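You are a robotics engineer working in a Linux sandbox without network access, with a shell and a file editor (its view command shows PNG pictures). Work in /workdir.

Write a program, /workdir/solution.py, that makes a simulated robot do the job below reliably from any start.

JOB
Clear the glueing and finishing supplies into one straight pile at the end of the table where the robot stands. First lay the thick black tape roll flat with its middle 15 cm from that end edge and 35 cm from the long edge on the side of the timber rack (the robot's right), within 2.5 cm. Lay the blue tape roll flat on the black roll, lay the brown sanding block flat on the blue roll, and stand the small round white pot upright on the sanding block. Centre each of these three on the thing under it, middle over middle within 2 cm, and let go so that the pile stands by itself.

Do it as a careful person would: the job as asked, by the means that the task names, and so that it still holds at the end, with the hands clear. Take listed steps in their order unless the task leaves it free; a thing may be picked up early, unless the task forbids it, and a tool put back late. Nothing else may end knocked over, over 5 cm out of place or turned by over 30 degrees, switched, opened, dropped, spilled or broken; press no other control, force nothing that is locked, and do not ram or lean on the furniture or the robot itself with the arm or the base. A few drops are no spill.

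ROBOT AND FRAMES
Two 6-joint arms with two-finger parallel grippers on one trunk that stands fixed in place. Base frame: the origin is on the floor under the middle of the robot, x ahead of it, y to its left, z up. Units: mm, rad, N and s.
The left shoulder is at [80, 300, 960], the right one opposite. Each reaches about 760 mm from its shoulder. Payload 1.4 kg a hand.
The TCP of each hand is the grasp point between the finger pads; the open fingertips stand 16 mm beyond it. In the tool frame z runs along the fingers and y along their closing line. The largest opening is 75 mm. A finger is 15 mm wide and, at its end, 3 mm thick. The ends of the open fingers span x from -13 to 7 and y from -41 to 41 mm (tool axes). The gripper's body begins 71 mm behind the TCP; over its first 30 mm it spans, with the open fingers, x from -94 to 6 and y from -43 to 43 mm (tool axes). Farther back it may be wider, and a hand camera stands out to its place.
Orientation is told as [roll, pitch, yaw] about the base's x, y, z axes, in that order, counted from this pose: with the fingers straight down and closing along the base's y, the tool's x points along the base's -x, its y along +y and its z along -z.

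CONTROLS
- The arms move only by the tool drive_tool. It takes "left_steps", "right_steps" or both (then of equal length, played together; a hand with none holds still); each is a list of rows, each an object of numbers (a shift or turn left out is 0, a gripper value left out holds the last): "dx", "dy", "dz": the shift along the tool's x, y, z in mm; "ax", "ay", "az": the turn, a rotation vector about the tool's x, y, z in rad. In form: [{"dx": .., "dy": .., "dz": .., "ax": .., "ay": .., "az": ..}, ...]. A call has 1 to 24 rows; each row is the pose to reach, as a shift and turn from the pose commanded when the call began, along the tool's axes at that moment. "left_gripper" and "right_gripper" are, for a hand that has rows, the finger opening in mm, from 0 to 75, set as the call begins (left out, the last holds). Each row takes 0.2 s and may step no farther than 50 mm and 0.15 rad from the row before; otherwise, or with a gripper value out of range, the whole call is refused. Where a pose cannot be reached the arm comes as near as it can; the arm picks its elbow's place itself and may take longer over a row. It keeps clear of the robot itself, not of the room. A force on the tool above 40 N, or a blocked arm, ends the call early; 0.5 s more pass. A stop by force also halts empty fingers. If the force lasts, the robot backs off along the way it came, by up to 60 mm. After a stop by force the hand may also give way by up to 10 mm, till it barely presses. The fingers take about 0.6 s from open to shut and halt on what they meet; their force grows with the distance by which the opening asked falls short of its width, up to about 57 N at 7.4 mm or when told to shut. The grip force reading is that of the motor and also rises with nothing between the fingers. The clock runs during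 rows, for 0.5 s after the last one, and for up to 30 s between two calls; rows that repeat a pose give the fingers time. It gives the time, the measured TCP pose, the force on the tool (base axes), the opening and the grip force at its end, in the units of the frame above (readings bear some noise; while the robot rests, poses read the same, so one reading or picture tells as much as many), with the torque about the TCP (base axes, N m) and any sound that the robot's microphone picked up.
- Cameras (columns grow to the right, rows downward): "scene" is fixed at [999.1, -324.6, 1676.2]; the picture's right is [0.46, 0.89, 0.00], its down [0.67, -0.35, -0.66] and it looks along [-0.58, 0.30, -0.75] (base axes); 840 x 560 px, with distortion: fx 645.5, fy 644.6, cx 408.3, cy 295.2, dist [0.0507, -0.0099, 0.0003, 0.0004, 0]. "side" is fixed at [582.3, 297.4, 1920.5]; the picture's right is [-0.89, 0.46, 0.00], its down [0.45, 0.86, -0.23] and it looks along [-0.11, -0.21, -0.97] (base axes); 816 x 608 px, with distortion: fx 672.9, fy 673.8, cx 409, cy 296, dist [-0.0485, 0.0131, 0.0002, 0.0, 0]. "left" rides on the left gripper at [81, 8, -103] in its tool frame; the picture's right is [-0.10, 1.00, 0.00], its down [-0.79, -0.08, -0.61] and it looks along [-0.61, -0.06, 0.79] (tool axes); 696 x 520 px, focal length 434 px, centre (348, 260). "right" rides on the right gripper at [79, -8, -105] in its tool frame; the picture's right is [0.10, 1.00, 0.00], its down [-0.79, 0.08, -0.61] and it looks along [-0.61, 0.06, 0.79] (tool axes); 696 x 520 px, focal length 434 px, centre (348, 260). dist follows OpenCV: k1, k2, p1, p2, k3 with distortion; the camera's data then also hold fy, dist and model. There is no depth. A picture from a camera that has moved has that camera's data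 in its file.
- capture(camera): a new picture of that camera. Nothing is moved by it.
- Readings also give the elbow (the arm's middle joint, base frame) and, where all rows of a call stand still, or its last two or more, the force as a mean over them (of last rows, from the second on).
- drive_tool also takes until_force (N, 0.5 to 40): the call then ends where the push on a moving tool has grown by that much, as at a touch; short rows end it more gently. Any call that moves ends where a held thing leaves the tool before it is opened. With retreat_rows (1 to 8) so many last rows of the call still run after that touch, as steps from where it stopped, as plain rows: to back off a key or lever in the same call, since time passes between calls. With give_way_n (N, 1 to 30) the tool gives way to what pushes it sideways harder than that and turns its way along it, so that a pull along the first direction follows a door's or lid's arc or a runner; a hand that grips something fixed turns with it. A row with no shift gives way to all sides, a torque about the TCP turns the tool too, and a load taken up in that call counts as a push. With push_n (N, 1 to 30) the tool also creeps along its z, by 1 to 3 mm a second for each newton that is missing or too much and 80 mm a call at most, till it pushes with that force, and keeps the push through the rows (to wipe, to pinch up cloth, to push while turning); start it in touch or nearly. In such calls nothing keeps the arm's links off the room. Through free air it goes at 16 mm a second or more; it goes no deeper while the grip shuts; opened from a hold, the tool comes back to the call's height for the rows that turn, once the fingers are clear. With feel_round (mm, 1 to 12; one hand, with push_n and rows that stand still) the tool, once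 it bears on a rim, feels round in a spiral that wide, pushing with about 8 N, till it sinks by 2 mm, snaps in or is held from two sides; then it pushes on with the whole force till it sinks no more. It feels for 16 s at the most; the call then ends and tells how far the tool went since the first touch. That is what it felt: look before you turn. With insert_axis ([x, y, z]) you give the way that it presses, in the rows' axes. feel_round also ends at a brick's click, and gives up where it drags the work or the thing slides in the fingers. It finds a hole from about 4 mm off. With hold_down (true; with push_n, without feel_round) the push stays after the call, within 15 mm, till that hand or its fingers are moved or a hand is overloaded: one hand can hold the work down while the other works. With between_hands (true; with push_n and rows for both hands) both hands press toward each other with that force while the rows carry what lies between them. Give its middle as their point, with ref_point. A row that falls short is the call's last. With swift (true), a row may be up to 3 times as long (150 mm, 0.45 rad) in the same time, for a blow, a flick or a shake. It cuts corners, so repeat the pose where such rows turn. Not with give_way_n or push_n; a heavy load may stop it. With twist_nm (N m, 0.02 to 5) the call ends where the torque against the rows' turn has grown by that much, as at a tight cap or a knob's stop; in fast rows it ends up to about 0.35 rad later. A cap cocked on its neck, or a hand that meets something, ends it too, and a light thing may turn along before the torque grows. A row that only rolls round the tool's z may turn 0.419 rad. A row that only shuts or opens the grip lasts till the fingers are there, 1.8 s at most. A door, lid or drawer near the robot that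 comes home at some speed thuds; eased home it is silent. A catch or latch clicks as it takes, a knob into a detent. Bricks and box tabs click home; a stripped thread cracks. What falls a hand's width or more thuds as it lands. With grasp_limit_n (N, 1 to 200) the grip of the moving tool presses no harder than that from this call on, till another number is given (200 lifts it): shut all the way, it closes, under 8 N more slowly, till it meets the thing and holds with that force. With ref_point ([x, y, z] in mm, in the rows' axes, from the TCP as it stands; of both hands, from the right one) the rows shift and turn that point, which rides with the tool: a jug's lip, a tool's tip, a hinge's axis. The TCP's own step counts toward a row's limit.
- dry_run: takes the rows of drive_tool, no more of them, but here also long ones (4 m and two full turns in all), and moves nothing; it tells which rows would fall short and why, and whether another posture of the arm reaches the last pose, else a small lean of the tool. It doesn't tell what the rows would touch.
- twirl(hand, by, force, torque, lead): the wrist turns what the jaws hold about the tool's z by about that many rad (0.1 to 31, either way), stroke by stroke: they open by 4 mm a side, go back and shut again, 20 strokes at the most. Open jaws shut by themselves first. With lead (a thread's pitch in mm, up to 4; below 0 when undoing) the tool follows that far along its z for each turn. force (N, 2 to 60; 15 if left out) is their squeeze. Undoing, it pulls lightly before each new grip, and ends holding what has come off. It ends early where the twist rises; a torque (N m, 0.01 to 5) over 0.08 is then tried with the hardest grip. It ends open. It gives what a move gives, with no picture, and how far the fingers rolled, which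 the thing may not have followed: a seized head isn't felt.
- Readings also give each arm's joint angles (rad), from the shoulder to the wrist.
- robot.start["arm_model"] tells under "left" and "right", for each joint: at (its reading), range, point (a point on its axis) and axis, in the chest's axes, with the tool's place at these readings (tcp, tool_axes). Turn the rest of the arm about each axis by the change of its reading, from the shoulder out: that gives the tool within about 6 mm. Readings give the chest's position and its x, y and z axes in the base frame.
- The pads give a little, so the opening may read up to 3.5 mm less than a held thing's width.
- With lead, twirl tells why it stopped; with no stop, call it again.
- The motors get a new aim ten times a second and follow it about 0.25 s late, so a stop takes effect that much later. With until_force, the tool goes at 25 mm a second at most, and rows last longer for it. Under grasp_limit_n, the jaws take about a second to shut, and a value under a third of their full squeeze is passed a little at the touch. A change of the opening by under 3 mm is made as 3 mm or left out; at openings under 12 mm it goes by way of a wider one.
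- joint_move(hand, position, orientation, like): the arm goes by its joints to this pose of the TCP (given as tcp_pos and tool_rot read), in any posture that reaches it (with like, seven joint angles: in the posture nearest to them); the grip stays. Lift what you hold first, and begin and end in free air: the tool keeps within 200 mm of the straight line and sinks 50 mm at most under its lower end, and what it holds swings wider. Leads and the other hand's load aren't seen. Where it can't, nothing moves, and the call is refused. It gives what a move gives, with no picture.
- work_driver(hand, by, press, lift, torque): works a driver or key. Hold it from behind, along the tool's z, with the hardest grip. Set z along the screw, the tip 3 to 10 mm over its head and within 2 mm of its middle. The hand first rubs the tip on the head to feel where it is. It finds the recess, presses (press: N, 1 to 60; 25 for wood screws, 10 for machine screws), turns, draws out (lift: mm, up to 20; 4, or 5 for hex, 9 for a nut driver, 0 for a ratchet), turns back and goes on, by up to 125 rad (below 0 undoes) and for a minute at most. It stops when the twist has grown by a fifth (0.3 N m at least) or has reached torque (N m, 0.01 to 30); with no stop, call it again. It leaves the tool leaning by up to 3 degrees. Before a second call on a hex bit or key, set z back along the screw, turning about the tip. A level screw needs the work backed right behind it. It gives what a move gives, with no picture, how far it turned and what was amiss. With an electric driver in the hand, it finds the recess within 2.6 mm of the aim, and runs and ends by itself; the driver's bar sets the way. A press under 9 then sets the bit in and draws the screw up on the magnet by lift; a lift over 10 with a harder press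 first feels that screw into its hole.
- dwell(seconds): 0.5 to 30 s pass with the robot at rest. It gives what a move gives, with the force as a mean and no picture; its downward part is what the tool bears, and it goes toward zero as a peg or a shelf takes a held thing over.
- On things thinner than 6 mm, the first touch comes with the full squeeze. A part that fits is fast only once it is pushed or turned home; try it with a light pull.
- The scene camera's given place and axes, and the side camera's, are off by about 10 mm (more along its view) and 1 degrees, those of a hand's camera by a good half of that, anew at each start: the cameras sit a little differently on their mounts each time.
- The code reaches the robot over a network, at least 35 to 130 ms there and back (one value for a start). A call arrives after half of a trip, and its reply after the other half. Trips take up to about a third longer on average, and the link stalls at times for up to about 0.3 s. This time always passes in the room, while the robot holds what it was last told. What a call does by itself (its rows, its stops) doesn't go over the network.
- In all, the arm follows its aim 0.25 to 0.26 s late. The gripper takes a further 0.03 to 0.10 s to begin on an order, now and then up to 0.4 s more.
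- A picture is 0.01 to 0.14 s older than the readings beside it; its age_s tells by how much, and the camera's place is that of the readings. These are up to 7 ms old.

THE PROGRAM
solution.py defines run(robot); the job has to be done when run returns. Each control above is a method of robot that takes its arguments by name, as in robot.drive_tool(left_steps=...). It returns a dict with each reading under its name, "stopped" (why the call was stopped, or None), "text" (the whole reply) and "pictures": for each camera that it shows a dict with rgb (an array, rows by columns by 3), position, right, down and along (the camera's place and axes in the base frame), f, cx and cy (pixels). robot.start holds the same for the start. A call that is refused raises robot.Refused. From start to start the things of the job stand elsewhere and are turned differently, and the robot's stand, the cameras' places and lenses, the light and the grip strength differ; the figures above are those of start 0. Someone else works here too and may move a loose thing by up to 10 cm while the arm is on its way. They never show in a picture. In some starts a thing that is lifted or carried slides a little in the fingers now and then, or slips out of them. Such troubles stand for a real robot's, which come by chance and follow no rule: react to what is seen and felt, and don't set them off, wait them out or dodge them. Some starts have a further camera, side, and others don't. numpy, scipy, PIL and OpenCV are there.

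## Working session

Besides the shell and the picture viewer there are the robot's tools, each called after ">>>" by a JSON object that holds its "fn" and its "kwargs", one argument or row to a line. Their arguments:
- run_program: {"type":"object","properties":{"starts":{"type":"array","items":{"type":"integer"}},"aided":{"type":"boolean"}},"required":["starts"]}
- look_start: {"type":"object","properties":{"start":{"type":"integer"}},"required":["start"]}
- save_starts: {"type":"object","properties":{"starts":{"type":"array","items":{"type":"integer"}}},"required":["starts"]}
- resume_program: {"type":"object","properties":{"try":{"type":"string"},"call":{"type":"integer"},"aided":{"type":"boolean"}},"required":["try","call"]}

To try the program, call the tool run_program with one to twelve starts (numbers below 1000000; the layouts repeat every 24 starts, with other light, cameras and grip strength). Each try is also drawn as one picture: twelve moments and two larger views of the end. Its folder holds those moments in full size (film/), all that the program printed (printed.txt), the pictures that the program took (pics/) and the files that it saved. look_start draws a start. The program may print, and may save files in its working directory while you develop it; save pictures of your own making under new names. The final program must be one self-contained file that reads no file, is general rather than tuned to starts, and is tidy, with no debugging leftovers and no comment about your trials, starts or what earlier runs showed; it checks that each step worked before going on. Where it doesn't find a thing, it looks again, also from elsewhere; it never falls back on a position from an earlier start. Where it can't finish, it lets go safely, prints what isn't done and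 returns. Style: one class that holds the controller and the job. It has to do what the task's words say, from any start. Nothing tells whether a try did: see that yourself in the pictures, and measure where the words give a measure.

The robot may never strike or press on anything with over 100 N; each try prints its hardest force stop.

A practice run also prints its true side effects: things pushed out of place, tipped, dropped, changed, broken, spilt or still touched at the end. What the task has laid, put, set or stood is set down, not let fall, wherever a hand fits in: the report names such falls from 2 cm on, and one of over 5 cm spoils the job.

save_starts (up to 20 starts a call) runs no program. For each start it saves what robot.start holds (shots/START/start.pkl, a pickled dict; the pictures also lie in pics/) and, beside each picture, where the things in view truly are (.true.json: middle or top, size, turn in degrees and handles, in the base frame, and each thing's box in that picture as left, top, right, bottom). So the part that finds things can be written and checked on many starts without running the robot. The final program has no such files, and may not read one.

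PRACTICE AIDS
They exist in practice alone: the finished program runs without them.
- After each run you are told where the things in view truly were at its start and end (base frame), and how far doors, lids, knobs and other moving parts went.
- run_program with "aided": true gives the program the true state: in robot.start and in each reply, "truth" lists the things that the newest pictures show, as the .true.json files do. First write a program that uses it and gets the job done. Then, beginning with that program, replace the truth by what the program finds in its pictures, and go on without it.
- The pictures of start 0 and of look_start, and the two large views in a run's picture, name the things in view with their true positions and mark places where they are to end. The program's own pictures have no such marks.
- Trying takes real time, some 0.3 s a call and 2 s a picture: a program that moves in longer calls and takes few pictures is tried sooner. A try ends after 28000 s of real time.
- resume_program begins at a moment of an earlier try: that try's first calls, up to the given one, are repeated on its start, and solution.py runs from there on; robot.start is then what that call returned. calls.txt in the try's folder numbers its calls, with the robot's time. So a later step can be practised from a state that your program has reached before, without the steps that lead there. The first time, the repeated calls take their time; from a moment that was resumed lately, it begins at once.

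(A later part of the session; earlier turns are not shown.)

```bash
cd /workdir/dev && cat p2_vision.py
```

```text
# ---------------------------------------------------------------- pictures

def ramp(values, none, full):
    return np.clip((values - none) / (full - none), 0, 1)


def camera_pose(picture):
    return pose_of(picture["position"], squared(np.transpose([picture["right"], picture["down"], picture["along"]])))


def view_of(picture, pose):
    """A picture with its camera; the columns of the pose's axes are right, down and along."""
    rgb = cv2.GaussianBlur(picture["rgb"].astype(np.float32), (0, 0), 0.7)
    return Record(position=pose.position.copy(), axes=pose.axes.copy(), rgb=rgb,
                  free=np.ones(rgb.shape[:2], np.float32), centre=np.array([picture["cx"], picture["cy"]]),
                  focal=np.array([picture["f"], picture.get("fy", picture["f"])]),
                  dist=np.array(picture.get("dist", np.zeros(5)), float))


def project(view, points):
    """Pixels of points, and their depths. What lies behind the camera lands far outside the picture."""
    local = (points - view.position) @ view.axes
    depth = local[..., 2]
    flat = local[..., :2] / np.maximum(depth, 1)[..., None]
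    if view.dist.any():
        k1, k2, p1, p2, k3 = view.dist
        x, y = np.clip(flat[..., 0], -1, 1), np.clip(flat[..., 1], -1, 1)
        r2 = x * x + y * y
        flat = flat * (1 + r2 * (k1 + r2 * (k2 + r2 * k3)))[..., None] + np.stack(
            [2 * p1 * x * y + p2 * (r2 + 2 * x * x), p1 * (r2 + 2 * y * y) + 2 * p2 * x * y], -1)
    return np.clip(flat * view.focal + view.centre, -2e4, 2e4), depth


def sample(image, pixels):
    """Values of an image at pixels; 0 outside it."""
    flat = pixels.reshape(-1, 2).astype(np.float32)
    grid = np.pad(flat, ((0, 512 - len(flat) % 512), (0, 0))).reshape(-1, 512, 2)
    values = cv2.remap(image, grid, None, cv2.INTER_LINEAR).reshape(-1, *image.shape[2:])
    return values[:len(flat)].reshape(pixels.shape[:-1] + image.shape[2:])


def mask_out(view, parts, centres, radii):
    """Marks the robot's own convex parts and balls as hiding the picture."""
    for part in parts:
        pixels, depth = project(view, part)
        if depth.min() > 10:
            cv2.fillConvexPoly(view.free, cv2.convexHull(pixels.astype(np.int32)), 0)
    for pixel, depth, radius in zip(*project(view, centres), radii):
        if depth > 2 * radius:
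            cv2.circle(view.free, tuple(pixel.astype(int).tolist()), int(radius * view.focal[0] / depth), 0, -1)
    view.free = cv2.erode(view.free, np.ones((5, 5), np.uint8), borderValue=0)


def tones(rgb):
    """Brightness, blue against yellow, and red against green, all as logarithms."""
    log = np.log(rgb + 6)
    return np.stack([log.mean(-1), log[..., 2] - log[..., :2].mean(-1), log[..., 0] - log[..., 1]], -1)


def table_tone(view):
    """The colour of the table ahead of the robot, or None if too little of it shows."""
    points = np.stack(np.meshgrid(np.arange(480, 860, 10.0), np.arange(-240, 420, 10.0), TABLE_TOP), -1)
    pixels = project(view, points.reshape(-1, 3))[0]
    seen = tones(sample(view.rgb, pixels[sample(view.free, pixels) > 0.99]))
    if len(seen) < 100:
        return None
    return np.median(seen[seen[:, 0] >= np.percentile(seen[:, 0], 30)], 0)


def likeness(view):
    """For each thing a map, from 0 to 1, of how much a pixel has its colour, judged against the table's."""
    light, blue, red = np.moveaxis(tones(view.rgb) - view.wood, -1, 0)
    is_blue = ramp(blue, 0.33, 0.48) * ramp(red, -0.08, -0.14)
    is_green = ramp(red, -0.12, -0.18) * ramp(blue, 0.12, 0.04)
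    dark = np.maximum(ramp(light, -0.85, -1.15), ramp(light, -0.35, -0.55) * ramp(blue, 0.06, 0.12))
    pale, hue = blue - 1.5 * red, blue + 1.3 * red
    return {BLUE: is_blue, DRILL: is_green,
            BLACK: dark * ramp(red, -0.16, -0.11) * ramp(red, 0.14, 0.09) * ramp(blue, -0.14, -0.06),
            BLOCK: ramp(red, 0.08, 0.13) * ramp(red, 0.46, 0.36) * ramp(hue, -0.17, -0.08) * ramp(hue, 0.18, 0.1),
            POT: ramp(pale - 0.12 * light, 0.07, 0.15) * ramp(pale, 0.38, 0.33) * ramp(light, -1.05, -0.7)
            * ramp(red, -0.16, -0.11),
            TABLE: ramp(red, -0.06, -0.03) * ramp(red, 0.11, 0.07) * ramp(blue, 0.14, 0.08)
            * ramp(blue, -0.24, -0.15) * ramp(light, -1.0, -0.6)}


def hidden(view, points, thing, others):
    """Which points of a thing lie behind one of the others."""
    things = [other for other in others if other.name != thing.name]
    way = view.position - points
    steps = np.minimum(np.arange(3, 330, 9.0), length(way)[:, None])
    rays = points[:, None] + steps[..., None] * (way / length(way)[:, None])[:, None]
    return np.any([np.zeros(len(points), bool)] + [(distance_to(t, rays) < 0.5).any(1) for t in things], 0)


def normals_of(view, points, tangents, outward):
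    """Unit normals in the picture to a curve, on the side that `outward` points to."""
    pixels = project(view, points)[0]
    along = project(view, points + 0.1 * tangents)[0] - pixels
    normals = along[:, ::-1] * [-1, 1] / np.maximum(length(along), 1e-9)[:, None]
    return normals * np.sign((normals * (project(view, points + 0.1 * outward)[0] - pixels)).sum(1))[:, None]


def outline(view, thing):
    """Points on the edges that a thing shows (in its own frame) and the picture's normals that lead out of it.

    Also tells which of them lie on the pot's near rim, where only the brightness changes.
    """
    def placed(points):
        return thing.position + points @ thing.axes.T

    if thing.name == TABLE:
        steps = np.arange(10, 800, 10.0)[:, None]
        along = np.repeat(np.eye(3)[:2], len(steps), 0)
        points = along * np.tile(steps, (2, 1))
        normals = normals_of(view, placed(points), along @ thing.axes.T, -along[:, [1, 0, 2]] @ thing.axes.T)
        return points, normals, np.zeros(len(points), bool)
    shape, corners = SHAPES[thing.name], vertices(thing.name, 72)
    pixels, depth = project(view, placed(corners))
    if depth.min() < 15:
        return np.zeros((0, 3)), np.zeros((0, 2)), np.zeros(0, bool)
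    hull = cv2.convexHull(pixels.astype(np.float32), returnPoints=False)[:, 0]
    sides = pixels[np.roll(hull, -1)] - pixels[hull]
    ends = np.cumsum(length(sides))
    marks = (np.arange(80) + 0.5) * ends[-1] / 80
    side = np.searchsorted(ends, marks)
    left = ((ends[side] - marks) / length(sides)[side])[:, None]
    points = left * corners[hull[side]] + (1 - left) * corners[np.roll(hull, -1)[side]]
    normals = sides[side, ::-1] * [1, -1] / length(sides)[side, None]
    normals *= np.sign(((pixels[hull[side]] - pixels.mean(0)) * normals).sum(1))[:, None]
    eye = (view.position - thing.position) @ thing.axes - shape.height * UP
    inner = np.zeros((0, 3))
    if shape.core and eye[2] > 0.08 * length(eye):
        inner = circle(shape.core, shape.height, 36)
    if thing.name == POT and eye[2] > 0.2 * length(eye):
        inner = circle(POT_INNER_RIM, shape.height, 72)
        inner = inner[inner[:, :2] @ eye[:2] > 0.3 * POT_INNER_RIM * length(eye[:2])]
        distinct = points[:, 2] > 0.7 * shape.height
        points, normals = points[distinct], normals[distinct]
    inward = -inner * [1, 1, 0] @ thing.axes.T / 40
    normals = np.vstack([normals, normals_of(view, placed(inner), np.cross(thing.axes[:, 2], inward), inward)])
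    return np.vstack([points, inner]), normals, (np.arange(len(normals)) >= len(points)) & (thing.name == POT)


def scan(view, like, pixels, normals, span, rim):
    """Along each normal: offsets, the contrast there, and how well the colour `like` ends there (on a rim: darkens)."""
    offsets = np.arange(-span - 2.5, span + 2.6, 0.5)
    lines = pixels[:, None] + normals[:, None] * offsets[:, None]
    rgb, inside, free = sample(view.rgb, lines), sample(like, lines), sample(view.free, lines)
    brightness = uniform_filter1d(rgb.mean(2), 21, axis=1)[:, 5:-5, None]
    change = (rgb[:, 6:-4] - rgb[:, 4:-6]) / (brightness + 15)
    grey, rim = change.mean(-1), np.reshape(rim, (-1, 1))
    contrast = np.where(rim, (-grey).clip(0), np.hypot(grey, 2.5 * length(change - grey[..., None])))
    score = contrast * np.where(rim, inside[:, 10:], inside[:, :-10] * (1 - 0.85 * inside[:, 10:]))
    return offsets[5:-5], contrast, score * free[:, :-10] * free[:, 10:]


def find_edges(view, like, pixels, normals, span, rim=False):
    """The best edge along each normal, and whether there is one."""
    offsets, contrast, score = scan(view, like, pixels, normals, span, rim)
    rows = np.arange(len(pixels))
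    best = (score * (1 - 0.3 * abs(offsets) / span)).argmax(1)
    around = np.clip(best[:, None] + np.arange(-3, 4), 0, len(offsets) - 1)
    weights = contrast[rows[:, None], around]
    weights = np.maximum(weights - 0.6 * weights.max(1)[:, None], 0) + 1e-9
    offset = (weights * offsets[around]).sum(1) / weights.sum(1)
    return pixels + normals * offset[:, None], score[rows, best] > FAINTEST_EDGE


def match(view, thing, span, others=()):
    """Pairs the visible points of a thing's outline with edges in the picture."""
    points, normals, rim = outline(view, thing)
    placed = thing.position + points @ thing.axes.T
    pixels = project(view, placed)[0]
    visible = np.all([sample(view.free, pixels + side * normals) > 0.99 for side in (-3, 3)], 0)
    visible[visible] = ~hidden(view, placed[visible], thing, others)
    edges, found = find_edges(view, view.like[thing.name], pixels[visible], normals[visible], span, rim[visible])
    near = max(1.5, 0.8 * view.focal[0] / length(thing.position - view.position))
    close = found & (length(edges - pixels[visible]) < near)
    seen, support = visible.sum() / max(len(visible), 1), close.sum() / max(visible.sum(), 1)
    return Record(view=view, thing=thing, points=points[visible][found], normals=normals[visible][found],
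                  edges=edges[found], seen=seen, support=support, merit=support * min(1, 0.5 + seen),
                  good=support > 0.55 and seen > 0.18)


def pinned(pairs, thing):
    """A match of a thing's copy, made over to the thing itself."""
    spin = heading_of(thing.axes.T @ pairs.thing.axes)
    spin = np.pi * np.round(spin / np.pi) if thing.name == BLOCK else spin
    return Record(**{**vars(pairs), "thing": thing, "points": pairs.points @ turn(spin * UP).T})


def loose(items, shift, swing, pivot):
    """Lets a fit move cameras or things as one, by about `shift` along and `swing` about the axes through `pivot`."""
    return Record(items=items, slack=np.r_[np.broadcast_to(shift, 3), np.broadcast_to(swing, 3)].clip(1e-6),
                  pivot=np.array(pivot, float), moved=np.zeros(6))


def sliding(thing, shift):
    """Lets a fit move a thing on its level."""
    return loose([thing], (shift, shift, 0), (0, 0, 10 * DEG * (thing.name in (BLOCK, TABLE))), thing.position)


def budge(unknown, step):
    """Moves an unknown by a step that is given in units of its slack."""
    step = step * unknown.slack
    for item in unknown.items:
        item.position = unknown.pivot + step[:3] + turn(step[3:]) @ (item.position - unknown.pivot)
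        item.axes = turn(step[3:]) @ item.axes
    unknown.pivot += step[:3]
    unknown.moved += step / unknown.slack


def leverage(view, thing, points, normals, unknowns):
    """For points of a thing: their pixels, how far the unknowns' slack moves them along the normals, and the noise."""
    placed = thing.position + points @ thing.axes.T
    pixels, depth = project(view, placed)
    slope = np.stack([((project(view, placed + 0.01 * step)[0] - pixels) * normals).sum(1) / 0.01
                      for step in np.eye(3)], 1)
    slopes = [sum((item is thing) - (item is view) for item in unknown.items) * unknown.slack
              * np.hstack([slope, np.cross(placed - unknown.pivot, slope)]) for unknown in unknowns]
    return pixels, np.hstack(slopes), np.hypot(1.2, view.focal[0] / depth)


def adjust(matches, unknowns, tolerance, rounds=4):
    """Moves the unknown cameras and things so that the outlines lie on their edges (robust least squares)."""
    for _ in range(rounds):
        system = INERTIA * np.eye(6 * len(unknowns))
        pull = -INERTIA * np.concatenate([unknown.moved for unknown in unknowns])
        for pairs in matches:
            pixels, slopes, noise = leverage(pairs.view, pairs.thing, pairs.points, pairs.normals, unknowns)
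            error = ((pairs.edges - pixels) * pairs.normals).sum(1)
            weights = 1 / (noise * (1 + (error / tolerance) ** 2)) ** 2
            system += slopes.T @ (weights[:, None] * slopes)
            pull += slopes.T @ (weights * error)
        for unknown, step in zip(unknowns, np.linalg.solve(system, pull).reshape(-1, 6)):
            budge(unknown, step)


def search(view, things, unknown, others, span, spread):
    """Moves a camera or thing to where most of the outlines find edges, trying many starts at once."""
    slopes, options = [np.zeros((0, 6))], [np.zeros((0, 3))]
    for thing in things:
        points, normals, rim = outline(view, thing)
        pixels, slope, noise = leverage(view, thing, points, normals, [unknown])
        offsets, _, score = scan(view, view.like[thing.name], pixels, normals, span, rim)
        score[(score < maximum_filter1d(score, 13, axis=1)) | (score < 2 * FAINTEST_EDGE)] = 0
        best = np.argsort(-score, 1)[:, :3]
        useful = score.any(1) & ~hidden(view, thing.position + points @ thing.axes.T, thing, others)
        options.append((np.where(np.take_along_axis(score, best, 1), offsets[best], 1e4) / noise[:, None])[useful])
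        slopes.append((slope / noise[:, None])[useful])
    slopes, options = np.vstack(slopes), np.vstack(options)
    squares = (slopes[:, :, None] * slopes[:, None]).reshape(-1, 36)
    steps = np.random.default_rng(0).normal(size=(100, 6)) * np.linspace(0, spread, 100)[:, None]
    for tolerance in (6, 4, 3, 2, 1.5, 1, 1):
        errors = options - (steps @ slopes.T)[..., None]
        error = np.take_along_axis(errors, abs(errors).argmin(2)[..., None], 2)[..., 0]
        weights = 1 / (1 + (error / tolerance) ** 2) ** 2
        pull = (weights * error) @ slopes - INERTIA * (steps + unknown.moved)
        steps += np.linalg.solve((weights @ squares).reshape(-1, 6, 6) + INERTIA * np.eye(6), pull[..., None])[..., 0]
    budge(unknown, steps[(weights.sum(1) - length(steps + unknown.moved) ** 2).argmax()])


def fit(view, things, unknown, others, reach):
    """Fits a camera, or one thing, to a picture in which the outlines may be `reach` pixels off."""
    search(view, things, unknown, others, reach, 1.6)
    search(view, things, unknown, others, max(reach / 3, 6), 0.5)
    for span in (5, 3):
        adjust([match(view, thing, span, others) for thing in things], [unknown], 0.7 * span, 2)


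def colour_scores(view, name, places, headings):
    """How well a thing's colour fills its shape, and stops there, if it stood at each of the places."""
    shape = SHAPES[name]
    outward = circle(1, 0, 16)
    rim = shape.radius * outward
    if name == BLOCK:
        rim = np.array([(x, y, 0) for x in (-1, -0.5, 0, 0.5, 1) for y in (-1, -0.4, 0.4, 1)
                        if (abs(x) == 1) != (abs(y) == 1)])
        outward, rim = np.trunc(rim), rim * [*shape.half, 0]
    axes = Rotation.from_rotvec(headings[:, None] * UP).as_matrix().transpose(0, 2, 1)
    rim, outward = places[:, None] + rim @ axes, outward @ axes
    facing = ((view.position - rim) * outward).sum(-1, keepdims=True) > 0
    top = rim - 8 * outward + shape.height * UP
    wall = np.where(facing, rim - 5 * outward + 0.4 * shape.height * UP, top)
    centre = 0.7 * places[:, None] + 0.3 * rim + shape.height * UP
    halo = rim + 11 * outward + ~facing * shape.height * UP
    inside, outside = ([top, wall], [halo, centre[:, ::2]]) if shape.core else ([top, wall, centre], [halo])
    means = []
    for group, doubt in ((inside, 0.0), (outside, 0.3)):
        pixels = project(view, np.concatenate(group, 1))[0]
        free, like = sample(view.free, pixels), sample(view.like[name], pixels)
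        spare = 0.15 * free.shape[1]
        means.append(((free * like).sum(1) + spare * doubt) / (free.sum(1) + spare))
    return means[0] - means[1]


def track(view, thing, shift, swing, others):
    """Fits a copy of a thing that is expected within about `shift` of its pose, and returns its match."""
    thing = Record(**vars(thing))
    unknown = loose([thing], shift, (swing, swing, 0.2 * (thing.name == BLOCK)), middle(thing))
    fit(view, [thing], unknown, others, min(2 * shift * view.focal[0] / length(middle(thing) - view.position), 70))
    return match(view, thing, 3, others)


def locate(view, name, places, swing, others):
    """The best fit of a thing among candidate places in one picture, or None if it is not there."""
    headings = np.arange(0, 180, 15) * DEG if name == BLOCK else np.zeros(1)
    pixels = project(view, places + SHAPES[name].height / 2 * UP)[0]
    places = places[(abs(pixels - view.centre) < view.centre + 80).all(1)]
    if not len(places):
        return None
    scores = np.array([colour_scores(view, name, places, np.full(len(places), h)) for h in headings])
    heading, score = headings[scores.argmax(0)], scores.max(0)
    results = []
    for _ in range(3):
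        best = score.argmax()
        result = score[best] > 0.3 and track(view, body(name, places[best], heading[best]), 10, swing, others)
        if result and result.good and result.seen > 0.25:
            result.merit += 0.5 * score[best]
            results.append(result)
            if result.merit > 1.1:
                break
        score[length((places - places[best])[:, :2]) < 45] = 0
    return max(results, key=lambda result: result.merit, default=None)


def grid(centre, half, step, heights=(0,)):
    """Candidate places round a centre."""
    xs, ys = (np.arange(-(h // step), h // step + 1) * step for h in np.broadcast_to(half, 2))
    return np.array(centre, float) + np.stack(np.meshgrid(xs, ys, np.array(heights, float)), -1).reshape(-1, 3)


def wood_ends(view, image, points, normal):
    """How surely the wood ends at each of the points. The floor beyond it may be only a little duller."""
    free, wood, glow = np.moveaxis([sample(image, project(view, points + side * normal)[0])
                                    for side in (6, 14, -6, -14)], -1, 0)
    inside, outside = glow[:2].min(0), glow[2:].max(0)
    duller = np.minimum(ramp(inside - outside, 0, 0.12), ramp(outside, -0.05, -0.15))
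    return free.prod(0) * (wood[:2].min(0) * np.maximum(1 - wood[2:].max(0), duller) - 0.1)


def locate_table(views, things):
    """The table as a frame at its near right corner, sought outside the things; None unless both edges are clear."""
    images = [np.dstack([view.free, view.like[TABLE], (tones(view.rgb) - view.wood) @ np.float32([1, -1, 2])])
              for view in views]
    steps, across = np.arange(0, 700, 8.0), np.arange(20, 440, 4.0)
    places, options = np.array([thing.position for thing in things]), []
    for heading in np.arange(-8, 8.1, 1) * DEG:
        axes = turn(heading * UP)
        corner, total, clear = axes @ [*(places @ axes).min(0)[:2], TABLE_TOP], 0, True
        for normal, along in ((axes[:, 0], axes[:, 1]), (axes[:, 1], axes[:, 0])):
            points = corner - across[:, None, None] * normal + steps[:, None] * along
            score = sum(wood_ends(view, image, points, normal).sum(1) for view, image in zip(views, images))
            best = across[score.argmax()]
            corner, total = corner - best * normal, total + score.max()
            clear &= score.max() > 2 * max(score[abs(across - best) > 16].max(), 6)
        options.append((total, body(TABLE, corner, heading) if clear else None))
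    return max(options, key=lambda option: option[0])[1]


def drill_surface():
    """Points on the drill, the normals there, and which of the points are green."""
    sections = [(-79, 12), (-70, 26), (-48, 27), (-22, 27), (12, 27), (36, 27), (56, 22), (97, 14), (113, 5)]
    ring = circle(1, 0, 8)[:, ::-1]
    surface = [((x, 0, 198) + radius * way, way, -60 < x < 45) for x, radius in sections for way in ring]
    for x in (-51, 0, 51):
        for side in (-1, 1):
            surface += [((x, 32 * side, z), (0, side, 0), False) for z in (4, 18, 38)]
            surface += [((0.8 * x, 25 * side, 56), UP, True), ((-24, 10 * side, 95 + x / 3), (0, side, 0), True)]
    return [np.array(column) for column in zip(*surface)]


def locate_drill(views):
    """The pose at which the drill best fills its outlines and shows its colours, or None."""
    points, normals, is_green = drill_surface()
    maps = [np.dstack([view.free, cv2.morphologyEx(np.maximum(view.like[DRILL], view.like[BLACK]), cv2.MORPH_CLOSE,
                                                   np.ones((7, 7))), view.like[DRILL]]) for view in views]

    def best_of(places, headings, margin):
        spins = turn(headings[:, None] * UP).transpose(0, 2, 1)
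        placed = places[:, None, None] + points @ spins
        total, count = 0, 0.2 * len(points)
        for view, image in zip(views, maps):
            free, solid, green = np.moveaxis(sample(image, project(view, placed)[0]), -1, 0)
            eye = view.position - placed
            facing = free * ramp((eye * (normals @ spins)).sum(-1) / length(eye), 0, 0.4)
            total = total + (free * (solid - 0.8) + facing * (np.where(is_green, green, solid - green) - 0.6)).sum(-1)
            count = count + free.sum(-1)
        score = total / count
        place, heading = np.nonzero(score >= score.max() - margin)
        return score.max(), body(DRILL, places[place].mean(0), np.angle(np.exp(1j * headings[heading]).sum()))

    places = grid((620, 60, TABLE_TOP), (260, 560), 8)
    green = sum(sample(view.like[DRILL], project(view, places + height * UP)[0])
                for view in views for height in (50, 183, 198, 213))
    places, fits = places[np.argsort(-green)[:400]], []
    for sector in np.arange(0, 360, 10).reshape(4, -1) * DEG:
        rough = best_of(places, sector, 0)[1]
        fits.append(best_of(grid(rough.position, 15, 3), heading_of(rough.axes) + np.arange(-12, 13, 2) * DEG, 0.02))
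    score, drill = max(fits, key=lambda scored: scored[0])
    return drill if score > 0.15 else None


def calibrate_on_fingers(view, gap):
    """Corrects the pose of a hand's camera, given in the tool's frame, until the fingers' outline fits."""
    corners = np.array([(7, 21.3, -50), (7, 6.35, -14), (7, 1.75, 12.3), (7, -0.9, 12.3), (-8.4, 0, 14.3),
                        (-42, 0, -35)]) + [0, gap / 2, 0]
    points, tangents = [], []
    for side in (1, -1):
        line = corners * [1, side, 1]
        for a, b, count in zip(line, line[1:], (12, 8, 3, 5, 12)):
            points.append(a + (b - a) * np.linspace(0.15, 0.85, count)[:, None])
            tangents.append(np.tile(side * (b - a) / length(b - a), (count, 1)))
    points, tangents = np.vstack(points), np.vstack(tangents)
    light = tones(view.rgb)[..., 0]
    dark = ramp(light - np.percentile(light, 75), -0.25, -0.6)
    tool, camera = pose_of(np.zeros(3), np.eye(3)), loose([view], 10, DEG, view.position)
    for span in (60, 40, 25, 15, 8, 5, 3, 3):
        pixels = project(view, points)[0]
        along = project(view, points + 0.1 * tangents)[0] - pixels
        normals = along[:, ::-1] * [-1, 1] / length(along)[:, None]
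        edges, found = find_edges(view, dark, pixels, normals, span)
        adjust([Record(view=view, thing=tool, points=points[found], normals=normals[found], edges=edges[found])],
               [camera], 0.7 * span)
    return np.mean(found & (length(edges - pixels) < 1.5)) > 0.7
```

```bash
cd /workdir/dev && cat p3_plan.py
```

```text
# ---------------------------------------------------------------- planning

def tip_drop(pitches):
    """How far the fingertips reach below the TCP."""
    return 15 * np.cos(pitches) + 7 * np.sin(pitches)


def holds_for(name):
    """Ways to hold a thing, as tool poses in its frame: round things by their wall, the block across its width."""
    shape = SHAPES[name]
    spots = [(-back, 0) for back in (0, 12, 24, 34)] if name == BLOCK else [(0, -shape.wall), (0, shape.wall)]
    spots, pitches = np.tile(spots, (len(PITCHES), 1)), np.repeat(PITCHES, len(spots))
    rolls = turn(-shape.flare * np.sign(spots[:, 1:]) * [1, 0, 0])
    return Record(position=np.c_[spots, shape.height - shape.depth + tip_drop(pitches)], grip=shape,
                  axes=rolls @ tool_axes(0, pitches),
                  cost=0.4 * ((pitches - 36 * DEG) / (20 * DEG)) ** 2 + (spots[:, 0] / 32) ** 2)


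def hooks_for(name):
    """Ways to hook the shut fingertips behind a roll's near wall or the block's far edge.

    Rolling the hand lifts its camera off the table.
    """
    shape = SHAPES[name]
    pitches, rolls = np.reshape(np.meshgrid(np.arange(42, 70, 3), [0, -22, 22, -45, 45]), (2, -1)) * DEG
    ahead = HOOK.depth * np.tan(pitches) + (shape.half[0] if name == BLOCK else -shape.core - 4)
    return Record(position=np.c_[ahead, 0 * ahead, shape.height - HOOK.depth + tip_drop(pitches)], grip=HOOK,
                  axes=tool_axes(0, pitches) @ turn(rolls[:, None] * UP),
                  cost=((pitches - 42 * DEG) / (25 * DEG)) ** 2 + (rolls / (70 * DEG)) ** 2)


def chosen(poses, index):
    return pose_of(poses.position[index], poses.axes[index])


def tool_poses(holds, frame, headings):
    """Tool poses [hold, heading] for a thing that stands at `frame`, turned about its own axis to each heading."""
    spins = frame.axes @ turn((headings - heading_of(frame.axes))[:, None] * UP)
    return pose_of(frame.position + np.einsum("hij,sj->shi", spins, holds.position), spins @ holds.axes[:, None])


def raised(pose, height, slant=SLANT):
    """A tool pose drawn up and back along the way in."""
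    return pose_of(pose.position + height * (UP - slant * level(bearing_of(pose.axes[..., 2]))), pose.axes)


def hand_points(gap):
    return np.vstack([filled(part) for part in finger_parts(gap) + [palm_part(gap)]])


def middle_line(arm, position, axes):
    """Points along a hand, from its fingers to its wrist."""
    return position[..., None, :] + np.linspace(0, 1, 4)[:, None] * (axes @ arm.wrist)[..., None, :]


def strain(hand, poses, points, obstacles, table_counts=False):
    """The cost of tool poses: about 0 where all is easy, 1 where reach or room gets tight, and steeply rising."""
    position, axes = poses.position.reshape(-1, 3), poses.axes.reshape(-1, 3, 3)
    lean, shift = hand.at_work or (hand.lean, hand.shift)
    reserve = posture(hand.arm, position - shift, lean.T @ axes)[0]
    reached = reserve > -8
    position, axes = position[reached], axes[reached]
    _, centres, radii = posture(hand.arm, position, axes)
    spread = position[:, None] + points @ axes.transpose(0, 2, 1)
    apart = length(middle_line(hand.arm, position, axes)[:, :, None] - hand.neighbour).min((1, 2))
    room = np.minimum(1.8 * (centres[..., 2] - radii - TABLE_TOP).min(1), (apart - HANDS_APART) / 2)
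    if table_counts:
        room = np.minimum(room, 1.2 * (spread[..., 2].min(1) - TABLE_TOP))
    for thing in obstacles:
        near = distance_to(thing, position) < 190
        room = np.minimum(room, (distance_to(thing, centres) - radii).min(1))
        room[near] = np.minimum(room[near], distance_to(thing, spread[near]).min(1))
    cost = np.exp((8 - reserve.clip(-40)) / 4)
    cost[reached] += np.exp((12 - room.clip(-60)) / 6)
    return cost.reshape(poses.position.shape[:-1])


def effort(hand, poses, grip, thing, obstacles):
    """The cost of going down to, or coming up from, each of the tool poses at a thing."""
    around = [other for other in obstacles if other.name != thing.name and not rests_on(thing, other)]
    cost = sum(strain(hand, raised(poses, up), hand_points(grip.opening), around) for up in (0, grip.depth + HOVER))
    askew = wrap(bearing_of(poses.axes[..., 2]) - bearing_of(poses.position - hand.arm.base))
    return cost + 0.3 * (askew / (45 * DEG)) ** 2


def inland(table, points):
    """How far points lie within the nearer of the table's two edges."""
    return ((points - table.position) @ table.axes)[..., :2].min(-1)


def route(hand, start, goal, points, obstacles, table):
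    """Tool poses from start to goal: the cheapest way through a lattice of raised and drawn-in versions of the line.

    A load is kept low and away from the table's edges.
    """
    swing = turn_vector(goal.axes @ start.axes.T)
    share = np.linspace(0, 1, int(max(length(goal.position - start.position) / 25, length(swing) / 0.15)) + 2)
    line = start.position + share[:, None] * (goal.position - start.position)
    inward = (hand.arm.base - line) * [1, 1, 0]
    ups, ins = np.arange(-5, 9) * 18.0, np.arange(-2, 11) * 22.0
    nodes = line[:, None, None] + ups[:, None, None] * UP + ins[:, None] * (inward.T / length(inward)).T[:, None, None]
    axes = np.broadcast_to((turn(share[:, None] * swing) @ start.axes)[:, None, None], (*nodes.shape, 3))
    cost = 1 + 6 * strain(hand, pose_of(nodes, axes), points, obstacles, True)
    if hand.load:
        load = nodes + axes @ hand.load.position
        cost += ((load[..., 2] - TABLE_TOP).clip(0) + 20) / 25 * (1 + np.exp((80 - inland(table, load)) / 30))
    states = np.concatenate([nodes, 0 * nodes[..., :1] + 100 * length(swing) * share[:, None, None, None]], -1)
    index = np.arange(cost.size).reshape(cost.shape)
    padded, states, cost = np.pad(index, 1, mode="edge"), states.reshape(-1, 4), cost.ravel()
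    around = np.lib.stride_tricks.sliding_window_view(padded, (3, 3, 3)).reshape(-1, 27)
    first, second = np.unique(np.c_[np.repeat(index.ravel(), 27), around.ravel()], axis=0).T
    weights = (1 + length(states[first] - states[second])) * (cost[first] + cost[second])
    begin, end = index[[0, -1], np.argmin(abs(ups)), np.argmin(abs(ins))]
    following = dijkstra(coo_matrix((weights, (first, second))), indices=end, return_predecessors=True)[1]
    way = [begin]
    while way[-1] != end:
        way.append(following[way[-1]])
    steps = np.c_[states[way, :3], share[np.unravel_index(way, index.shape)[0]]]
    steps = np.vstack([steps[0], *np.linspace(steps[:-1], steps[1:], 5, axis=1)[:, 1:]])
    steps = uniform_filter1d(np.pad(steps, ((3, 3), (0, 0)), mode="edge"), 7, axis=0, mode="nearest")
    return pose_of(steps[:, :3], turn(steps[:, 3:] * swing) @ start.axes)


def gap_between(thing, other):
    """The level distance between two things' outlines; below 0 where one reaches over the other."""
    def flat(item):
        return body(item.name, [*item.position[:2], 0], heading_of(item.axes))

    rim = filled(vertices(thing.name, 16)) * [1, 1, 0] + 12 * UP
    return distance_to(flat(other), flat(thing).position + rim @ flat(thing).axes.T).min()


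def top_of(thing):
    return thing.position + SHAPES[thing.name].height * thing.axes[:, 2]


def lowest(thing):
    return thing.position[2] + (vertices(thing.name, 24) @ thing.axes[2]).min()


def tilt_of(thing):
    return np.arccos(min(thing.axes[2, 2], 1))


def rests_on(thing, other):
    return other.name != DRILL and thing.position[2] > other.position[2] + 12 and gap_between(thing, other) < 2


def lasting(obstacles, thing):
    """The obstacles that may not be moved out of a thing's way."""
    return [other for other in obstacles if other.name not in ORDER[ORDER.index(thing.name):]]
```

```bash
cd /workdir/dev && sed -n 1,330p p4_job.py
```

```text
# ---------------------------------------------------------------- the job

class PileJob:
    """Looks at the table, moves the first thing that is not in its place, and repeats until the pile stands."""

    def __init__(self, robot):
        self.robot, self.readings = robot, dict(robot.start)
        self.things, self.table, self.drill, self.wood = {}, None, None, {}
        self.fixed = {name: camera_pose(picture) for name, picture in robot.start["pictures"].items()
                      if name not in HANDS}
        chest = np.array(robot.start["chest position"])
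        self.hands = {name: Record(name=name, arm=arm_dimensions(robot.start["arm_model"][name], chest), mount=None,
                                   lean=np.eye(3), shift=np.zeros(3), at_rest=None, at_work=None,
                                   travelled=0.0, load=None, tried=[])
                      for name in HANDS}
        for hand, other in permutations(self.hands.values()):
            hand.neighbour = middle_line(other.arm, **vars(self.rest_pose(other)))

    # ------------------------------------------------------------ arms

    def pose(self, hand):
        """Where the tool truly is: its reading, corrected by what its camera saw last."""
        read = Rotation.from_euler("xyz", self.readings[hand.name + "_tool_rot"]).as_matrix() @ TOOL_DOWN
        return pose_of(self.readings[hand.name + "_tcp_pos"] + hand.shift, hand.lean @ read)

    def gap(self, hand):
        return self.readings[hand.name + "_finger_gap"]

    def is_at(self, hand, pose, distance):
        now = self.pose(hand)
        return length(pose.position - now.position) + 150 * angle_between(pose.axes, now.axes) < distance

    def drive(self, hand, rows, gap=None, **options):
        """Sends rows of shifts and turns; tells whether they ran to their end."""
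        options[hand.name + "_steps"] = [dict(zip(("dx", "dy", "dz", "ax", "ay", "az"), map(float, row)))
                                         for row in rows]
        if gap is not None:
            options[hand.name + "_gripper"] = float(gap)
        self.readings.update(self.robot.drive_tool(**options))
        hand.travelled += length(rows[-1, :3]) + 200 * length(rows[-1, 3:])
        return not self.readings["stopped"]

    def follow(self, hand, way, speed, **options):
        """Moves the tool through one or more poses, easing in and out, as far as one call goes."""
        now = self.pose(hand)
        rows = np.c_[(way.position.reshape(-1, 3) - now.position) @ hand.lean.T @ now.axes,
                     turn_vector(now.axes.T @ way.axes.reshape(-1, 3, 3))]
        rows = np.vstack([np.zeros(6), rows])
        steps = np.diff(rows, axis=0)
        spin = min(speed / 200, 0.42)
        time = np.r_[0, np.cumsum(np.maximum(length(steps[:, :3]) / speed, length(steps[:, 3:]) / spin))]
        total = min(time[-1], 4.2)
        share = np.linspace(0, 1, int(total / 0.2) + 3)[1:]
        marks = total * (share - 0.07 * np.sin(2 * np.pi * share))
        return self.drive(hand, np.transpose([np.interp(marks, time, column) for column in rows.T]), **options)

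    def set_fingers(self, hand, gap):
        self.drive(hand, np.zeros((6, 6)), gap)

    def rise(self, hand, height):
        """Draws the tool up and back along the way in, first straight up to take out the joints' friction."""
        now = self.pose(hand)
        goal = raised(now, height)
        self.follow(hand, pose_of(np.array([now.position, goal.position]) + SLACK * UP, [now.axes, goal.axes]), 40)
        for _ in range(2):
            short = goal.position[2] - self.pose(hand).position[2]
            if short > 6:
                self.follow(hand, raised(self.pose(hand), short + 3), 40)

    def head_for(self, hand, goal, gap=None):
        """One call's worth of the way round everything to a pose; tells whether nothing stopped it."""
        points, load = hand_points(max(self.gap(hand), gap or 0)), hand.load
        if load:
            points = np.vstack([points, load.position + filled(vertices(load.name, 16)) @ load.axes.T])
        way = route(hand, self.pose(hand), goal, points, self.obstacles(*self.loads()), self.table)
        return self.follow(hand, way, 45 if load else 130, gap=gap)

    def travel(self, hand, goal, gap=None):
        """Takes an empty hand to a pose; tells whether it got there."""
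        for _ in range(4):
            if self.is_at(hand, goal, 20) or not self.head_for(hand, goal, gap):
                break
        return self.is_at(hand, goal, 40)

    def rest_pose(self, hand, outlook=0.0):
        """Drawn back and high, with the camera on the table; `outlook` turns it further towards the middle."""
        inward = -np.sign(hand.arm.base[1]) * (12 * DEG + outlook)
        return pose_of(hand.arm.base * [1, 1, 0] + 270 * level(inward / 2) + (TABLE_TOP + 190) * UP,
                       tool_axes(inward, 24 * DEG))

    def draw_back(self, outlook=0.0):
        for hand in self.hands.values():
            hand.lean, hand.shift = hand.at_rest or (hand.lean, hand.shift)
            if not any(self.travel(hand, self.rest_pose(hand, outlook), 75) for _ in range(2)):
                raise RuntimeError(f"the {hand.name} arm is blocked")

    # ------------------------------------------------------------ seeing

    def calibrate(self, hand, picture):
        """Finds where the hand's camera truly sits, from the fingers in its picture; returns its given place."""
        tool, camera = self.pose(hand), camera_pose(picture)
        given = pose_of((camera.position - tool.position) @ tool.axes, tool.axes.T @ camera.axes)
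        view = view_of(picture, given)
        if calibrate_on_fingers(view, self.gap(hand)):
            hand.mount = pose_of(view.position, view.axes)
        return given

    def capture(self, camera):
        picture = self.robot.capture(camera=camera)["pictures"][camera]
        own = self.hands.get(camera)
        view = view_of(picture, carried_by(self.pose(own), own.mount) if own else self.fixed[camera])
        view.camera, view.hand = camera, own
        for hand in self.hands.values():
            tool, gap = self.pose(hand), self.gap(hand)
            _, centres, radii = posture(hand.arm, tool.position[None], tool.axes[None])
            parts = [tool.position + part @ tool.axes.T for part in finger_parts(gap) + [palm_part(gap)]]
            mask_out(view, parts, centres[0], radii * (hand is not own))
        if self.wood.get(camera) is None:
            self.wood[camera] = table_tone(view)
        if self.wood[camera] is None:
            raise RuntimeError(f"the {camera} camera does not show the table")
        view.wood = self.wood[camera]
        view.like = likeness(view)
        return view

    def loads(self):
        return {hand.load.name: hand for hand in self.hands.values() if hand.load}

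    def obstacles(self, *besides):
        return [thing for name, thing in self.things.items() if name not in besides] + [self.drill] * bool(self.drill)

    def is_covered(self, name):
        return any(rests_on(other, self.things[name]) for other in self.things.values()
                   if other.name not in self.loads())

    def loose_camera(self, view):
        """A camera as an unknown; a hand's camera takes the load along."""
        if not view.hand:
            return loose([view], 14, DEG, view.position)
        load = [self.things[name] for name, hand in self.loads().items() if hand is view.hand]
        return loose([view] + load, 6 * view.doubt, 2 * DEG * view.doubt, self.pose(view.hand).position)

    def align(self, view):
        """Corrects a hand's pose until the resting things lie on their edges in its picture."""
        hand, resting = view.hand, [thing for thing in self.things.values() if thing.name not in self.loads()]
        best, most = view, -1
        for doubt in (min(0.4 + hand.travelled / 200, 1.2), 1.2, 2.5):
            self.adopt(view)
            trial = Record(**{**vars(view), "doubt": doubt})
            fit(trial, resting, self.loose_camera(trial), self.obstacles(), 20 + 40 * doubt)
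            agreement = self.agreement([trial], resting)
            if agreement > most + 0.15:
                best, most = trial, agreement
            if most > 0.6:
                break
        vars(view).update(vars(best))
        self.adopt(view)
        hand.travelled = 0

    def follow_load(self, view):
        """Finds out from a hand's picture whether its load has slid or turned in the fingers."""
        hand, tool = view.hand, self.pose(view.hand)
        others = self.obstacles(hand.load.name)
        best = match(view, self.things[hand.load.name], 3, others)
        best.merit += 0.06
        for drop, angle in SLIDES:
            if best.merit > 0.85:
                break
            slid = pose_of(tool.position - drop * UP, tool.axes @ turn([0, angle * DEG, 0]))
            result = track(view, carried_by(slid, hand.load), 6, 4 * DEG, others)
            load = seen_from(tool, result.thing)
            creep = length(load.position @ load.axes - hand.load.position @ hand.load.axes)
            result.merit -= 0.004 * (creep + angle_between(load.axes, hand.load.axes) / DEG)
            best = max(best, result, key=lambda pairs: pairs.merit)
        if best.good:
            hand.load, self.things[hand.load.name] = seen_from(tool, best.thing), Record(**vars(best.thing))

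    def sighting_near(self, view, name):
        """The match of a thing about where it was last seen, or None."""
        known, others = self.things[name], self.obstacles(name)
        result = match(view, known, 3, others)
        if result.support < 0.8 and result.seen > 0.15:
            result = track(view, known, 8, 3 * DEG, others)
            if not (result.good or name in self.loads() or self.is_covered(name)):
                return locate(view, name, grid(known.position, 36, 6, (-10, 0, 10)), 3 * DEG, others)
        return result if result.good else None

    def sightings(self, views, name):
        """A thing's matches in the pictures. If it should show but is found nowhere, it is forgotten."""
        if name not in self.things:
            return self.sightings_within(views, name, np.zeros(3), np.inf)
        known = self.things[name]
        found = [self.sighting_near(view, name) for view in views if not (view.hand and name in self.loads())]
        found = [result for result in found if result]
        if found or name in self.loads() or self.is_covered(name):
            return found
        shows = max(match(view, known, 3, self.obstacles()).seen for view in views) > 0.33
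        found = self.sightings_within(views, name, known.position, 140)
        if shows and not found:
            del self.things[name]
        return found

    def sightings_within(self, views, name, centre, radius):
        """Searches the table and the tops of the others for a thing, and keeps the matches that agree best."""
        others, best, most = self.obstacles(name), [], 0.4
        places = grid((630, 0, TABLE_TOP), (250, 520), 8)
        if self.table:
            places = np.vstack([places[distance_to(self.table, places) < 1]] + [
                grid(top_of(other), 48, 8) for other in self.obstacles(name, *self.loads()) if other.name != DRILL])
        places = places[length((places - centre)[:, :2]) < radius]
        found = [locate(view, name, places, 3 * DEG if view.hand or self.table else DEG, others) for view in views]
        for leader in filter(None, found):
            agree = [bool(result) and length(result.thing.position - leader.thing.position) < 60 for result in found]
            merit = sum(result.merit if agrees else -0.5 * match(view, leader.thing, 3, others).seen
                        for view, result, agrees in zip(views, found, agree)) - 0.1 * bool(leader.view.hand)
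            if merit > most:
                best, most = [result for result, agrees in zip(found, agree) if agrees], merit
                self.things[name] = Record(**vars(leader.thing))
        return best

    def settle(self, thing):
        """Takes a thing to lie flat on the table or on the thing under it."""
        heights = [TABLE_TOP] + [top_of(other)[2] for other in self.obstacles(thing.name, *self.loads())
                                 if other.name != DRILL and self.table and gap_between(thing, other) < 0]
        height = min(heights, key=lambda z: abs(z - thing.position[2]))
        thing.position, thing.axes = np.array([*middle(thing)[:2], height]), turn(heading_of(thing.axes) * UP)

    def agreement(self, views, things):
        """The share of the things' visible outlines that lies on edges."""
        matches = [match(view, thing, 3, self.obstacles()) for view in views for thing in things]
        return np.average([pairs.support for pairs in matches] + [1], weights=[pairs.seen for pairs in matches] + [0.2])

    def observe(self, cameras):
        """Takes pictures and fits the hands and the things to all of them."""
        views = [self.capture(camera) for camera in cameras]
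        for view in views:
            if view.hand and view.hand.load:
                self.adopt(view)
                self.follow_load(view)
            if view.hand:
                self.align(view)
        before = {name: middle(thing) for name, thing in self.things.items()}
        found = {name: self.sightings(views, name) for name in ORDER[::-1]}
        seen = [self.things[name] for name in ORDER if found[name]]
        matches = [pinned(result, thing) for thing in seen for result in found[thing.name]]
        resting = [thing for thing in seen if thing.name not in self.loads()]
        unknowns = [self.loose_camera(view) for view in views if view.hand or not self.table]
        for thing in resting:
            self.settle(thing)
            moved = max(length(middle(result.thing) - before.get(thing.name, np.inf)) for result in found[thing.name])
            unknowns.append(sliding(thing, min(2 + moved, 30) if self.table else 30))
        if seen:
            self.bundle(views, matches, seen, unknowns)
        for thing in resting if self.table else ():
            flat, agreement = Record(**vars(thing)), self.agreement(views, [thing])
            if agreement < 0.6 and not self.is_covered(thing.name):
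                self.bundle(views, matches, [thing], [loose([thing], 25, 15 * DEG, middle(thing))])
                if self.agreement(views, [thing]) < agreement + 0.2:
                    vars(thing).update(vars(flat))
        return views

    def bundle(self, views, matches, things, unknowns):
        """Fits the unknowns together, first to the given matches and then to new ones of the things."""
        for tolerance in (60, 15, 4):
            adjust(matches, unknowns, tolerance, 2)
        for span in (6, 3):
            matches = [match(view, thing, span, self.obstacles()) for view in views for thing in things]
            adjust([pairs for pairs in matches if len(pairs.points) >= 10], unknowns, 0.7 * span, 2)
        for view in views:
            self.adopt(view)

    def adopt(self, view):
        """Keeps a fitted camera pose: a fixed one as it is, a hand's as a correction to its readings."""
        hand = view.hand
        if not hand:
            self.fixed[view.camera] = pose_of(view.position, view.axes)
            return
        before, axes = self.pose(hand), view.axes @ hand.mount.axes.T
        hand.lean = squared(axes @ before.axes.T @ hand.lean)
        hand.shift = hand.shift + view.position - axes @ hand.mount.position - before.position
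        if hand.load:
            vars(self.things[hand.load.name]).update(vars(carried_by(self.pose(hand), hand.load)))

    def sees(self, hand, *names):
        """Looks, again if the hand's picture fits badly; tells whether the named things are still known."""
        for _ in range(2):
            if self.agreement(self.observe([hand.name, *self.fixed])[:1], self.things.values()) > 0.45:
                break
        return all(name in self.things for name in names)

    def still_holds(self, hand):
        """Tells by the fingers' gap whether the load is still there."""
        low, high = SHAPES[hand.load.name].held
        if not low <= self.gap(hand) <= high:
            print(f"The {hand.load.name} slipped out of the fingers.")
            del self.things[hand.load.name]
            hand.load = None
        return bool(hand.load)

    def survey(self):
        """Draws both hands back and finds everything, looking again from elsewhere for what is missing."""
        for outlook in (0, -20 * DEG, 22 * DEG):
            self.draw_back(outlook)
            if not self.things:
                self.observe(self.fixed)
            views = self.observe([*self.fixed, *HANDS])
            if self.things and not self.table:
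                self.find_table(views)
            self.drill = locate_drill(views) or self.drill
            missing = [name for name in ORDER if name not in self.things] + ["table's corner"] * (not self.table)
            if self.drill and not missing:
                return
        if missing:
            raise RuntimeError("not found: " + ", ".join(missing))

    def find_table(self, views):
        """Finds the table's corner, and with it fixes the cameras' places."""
        table = locate_table(views, self.things.values())
        if table:
            things = [*self.things.values(), table]
            self.bundle(views, [], things, [*map(self.loose_camera, views), *(sliding(thing, 30) for thing in things)])
            self.table = table
            for hand in self.hands.values():
                hand.at_rest = hand.lean, hand.shift

    # ------------------------------------------------------------ deciding

    def place_of(self, name):
```

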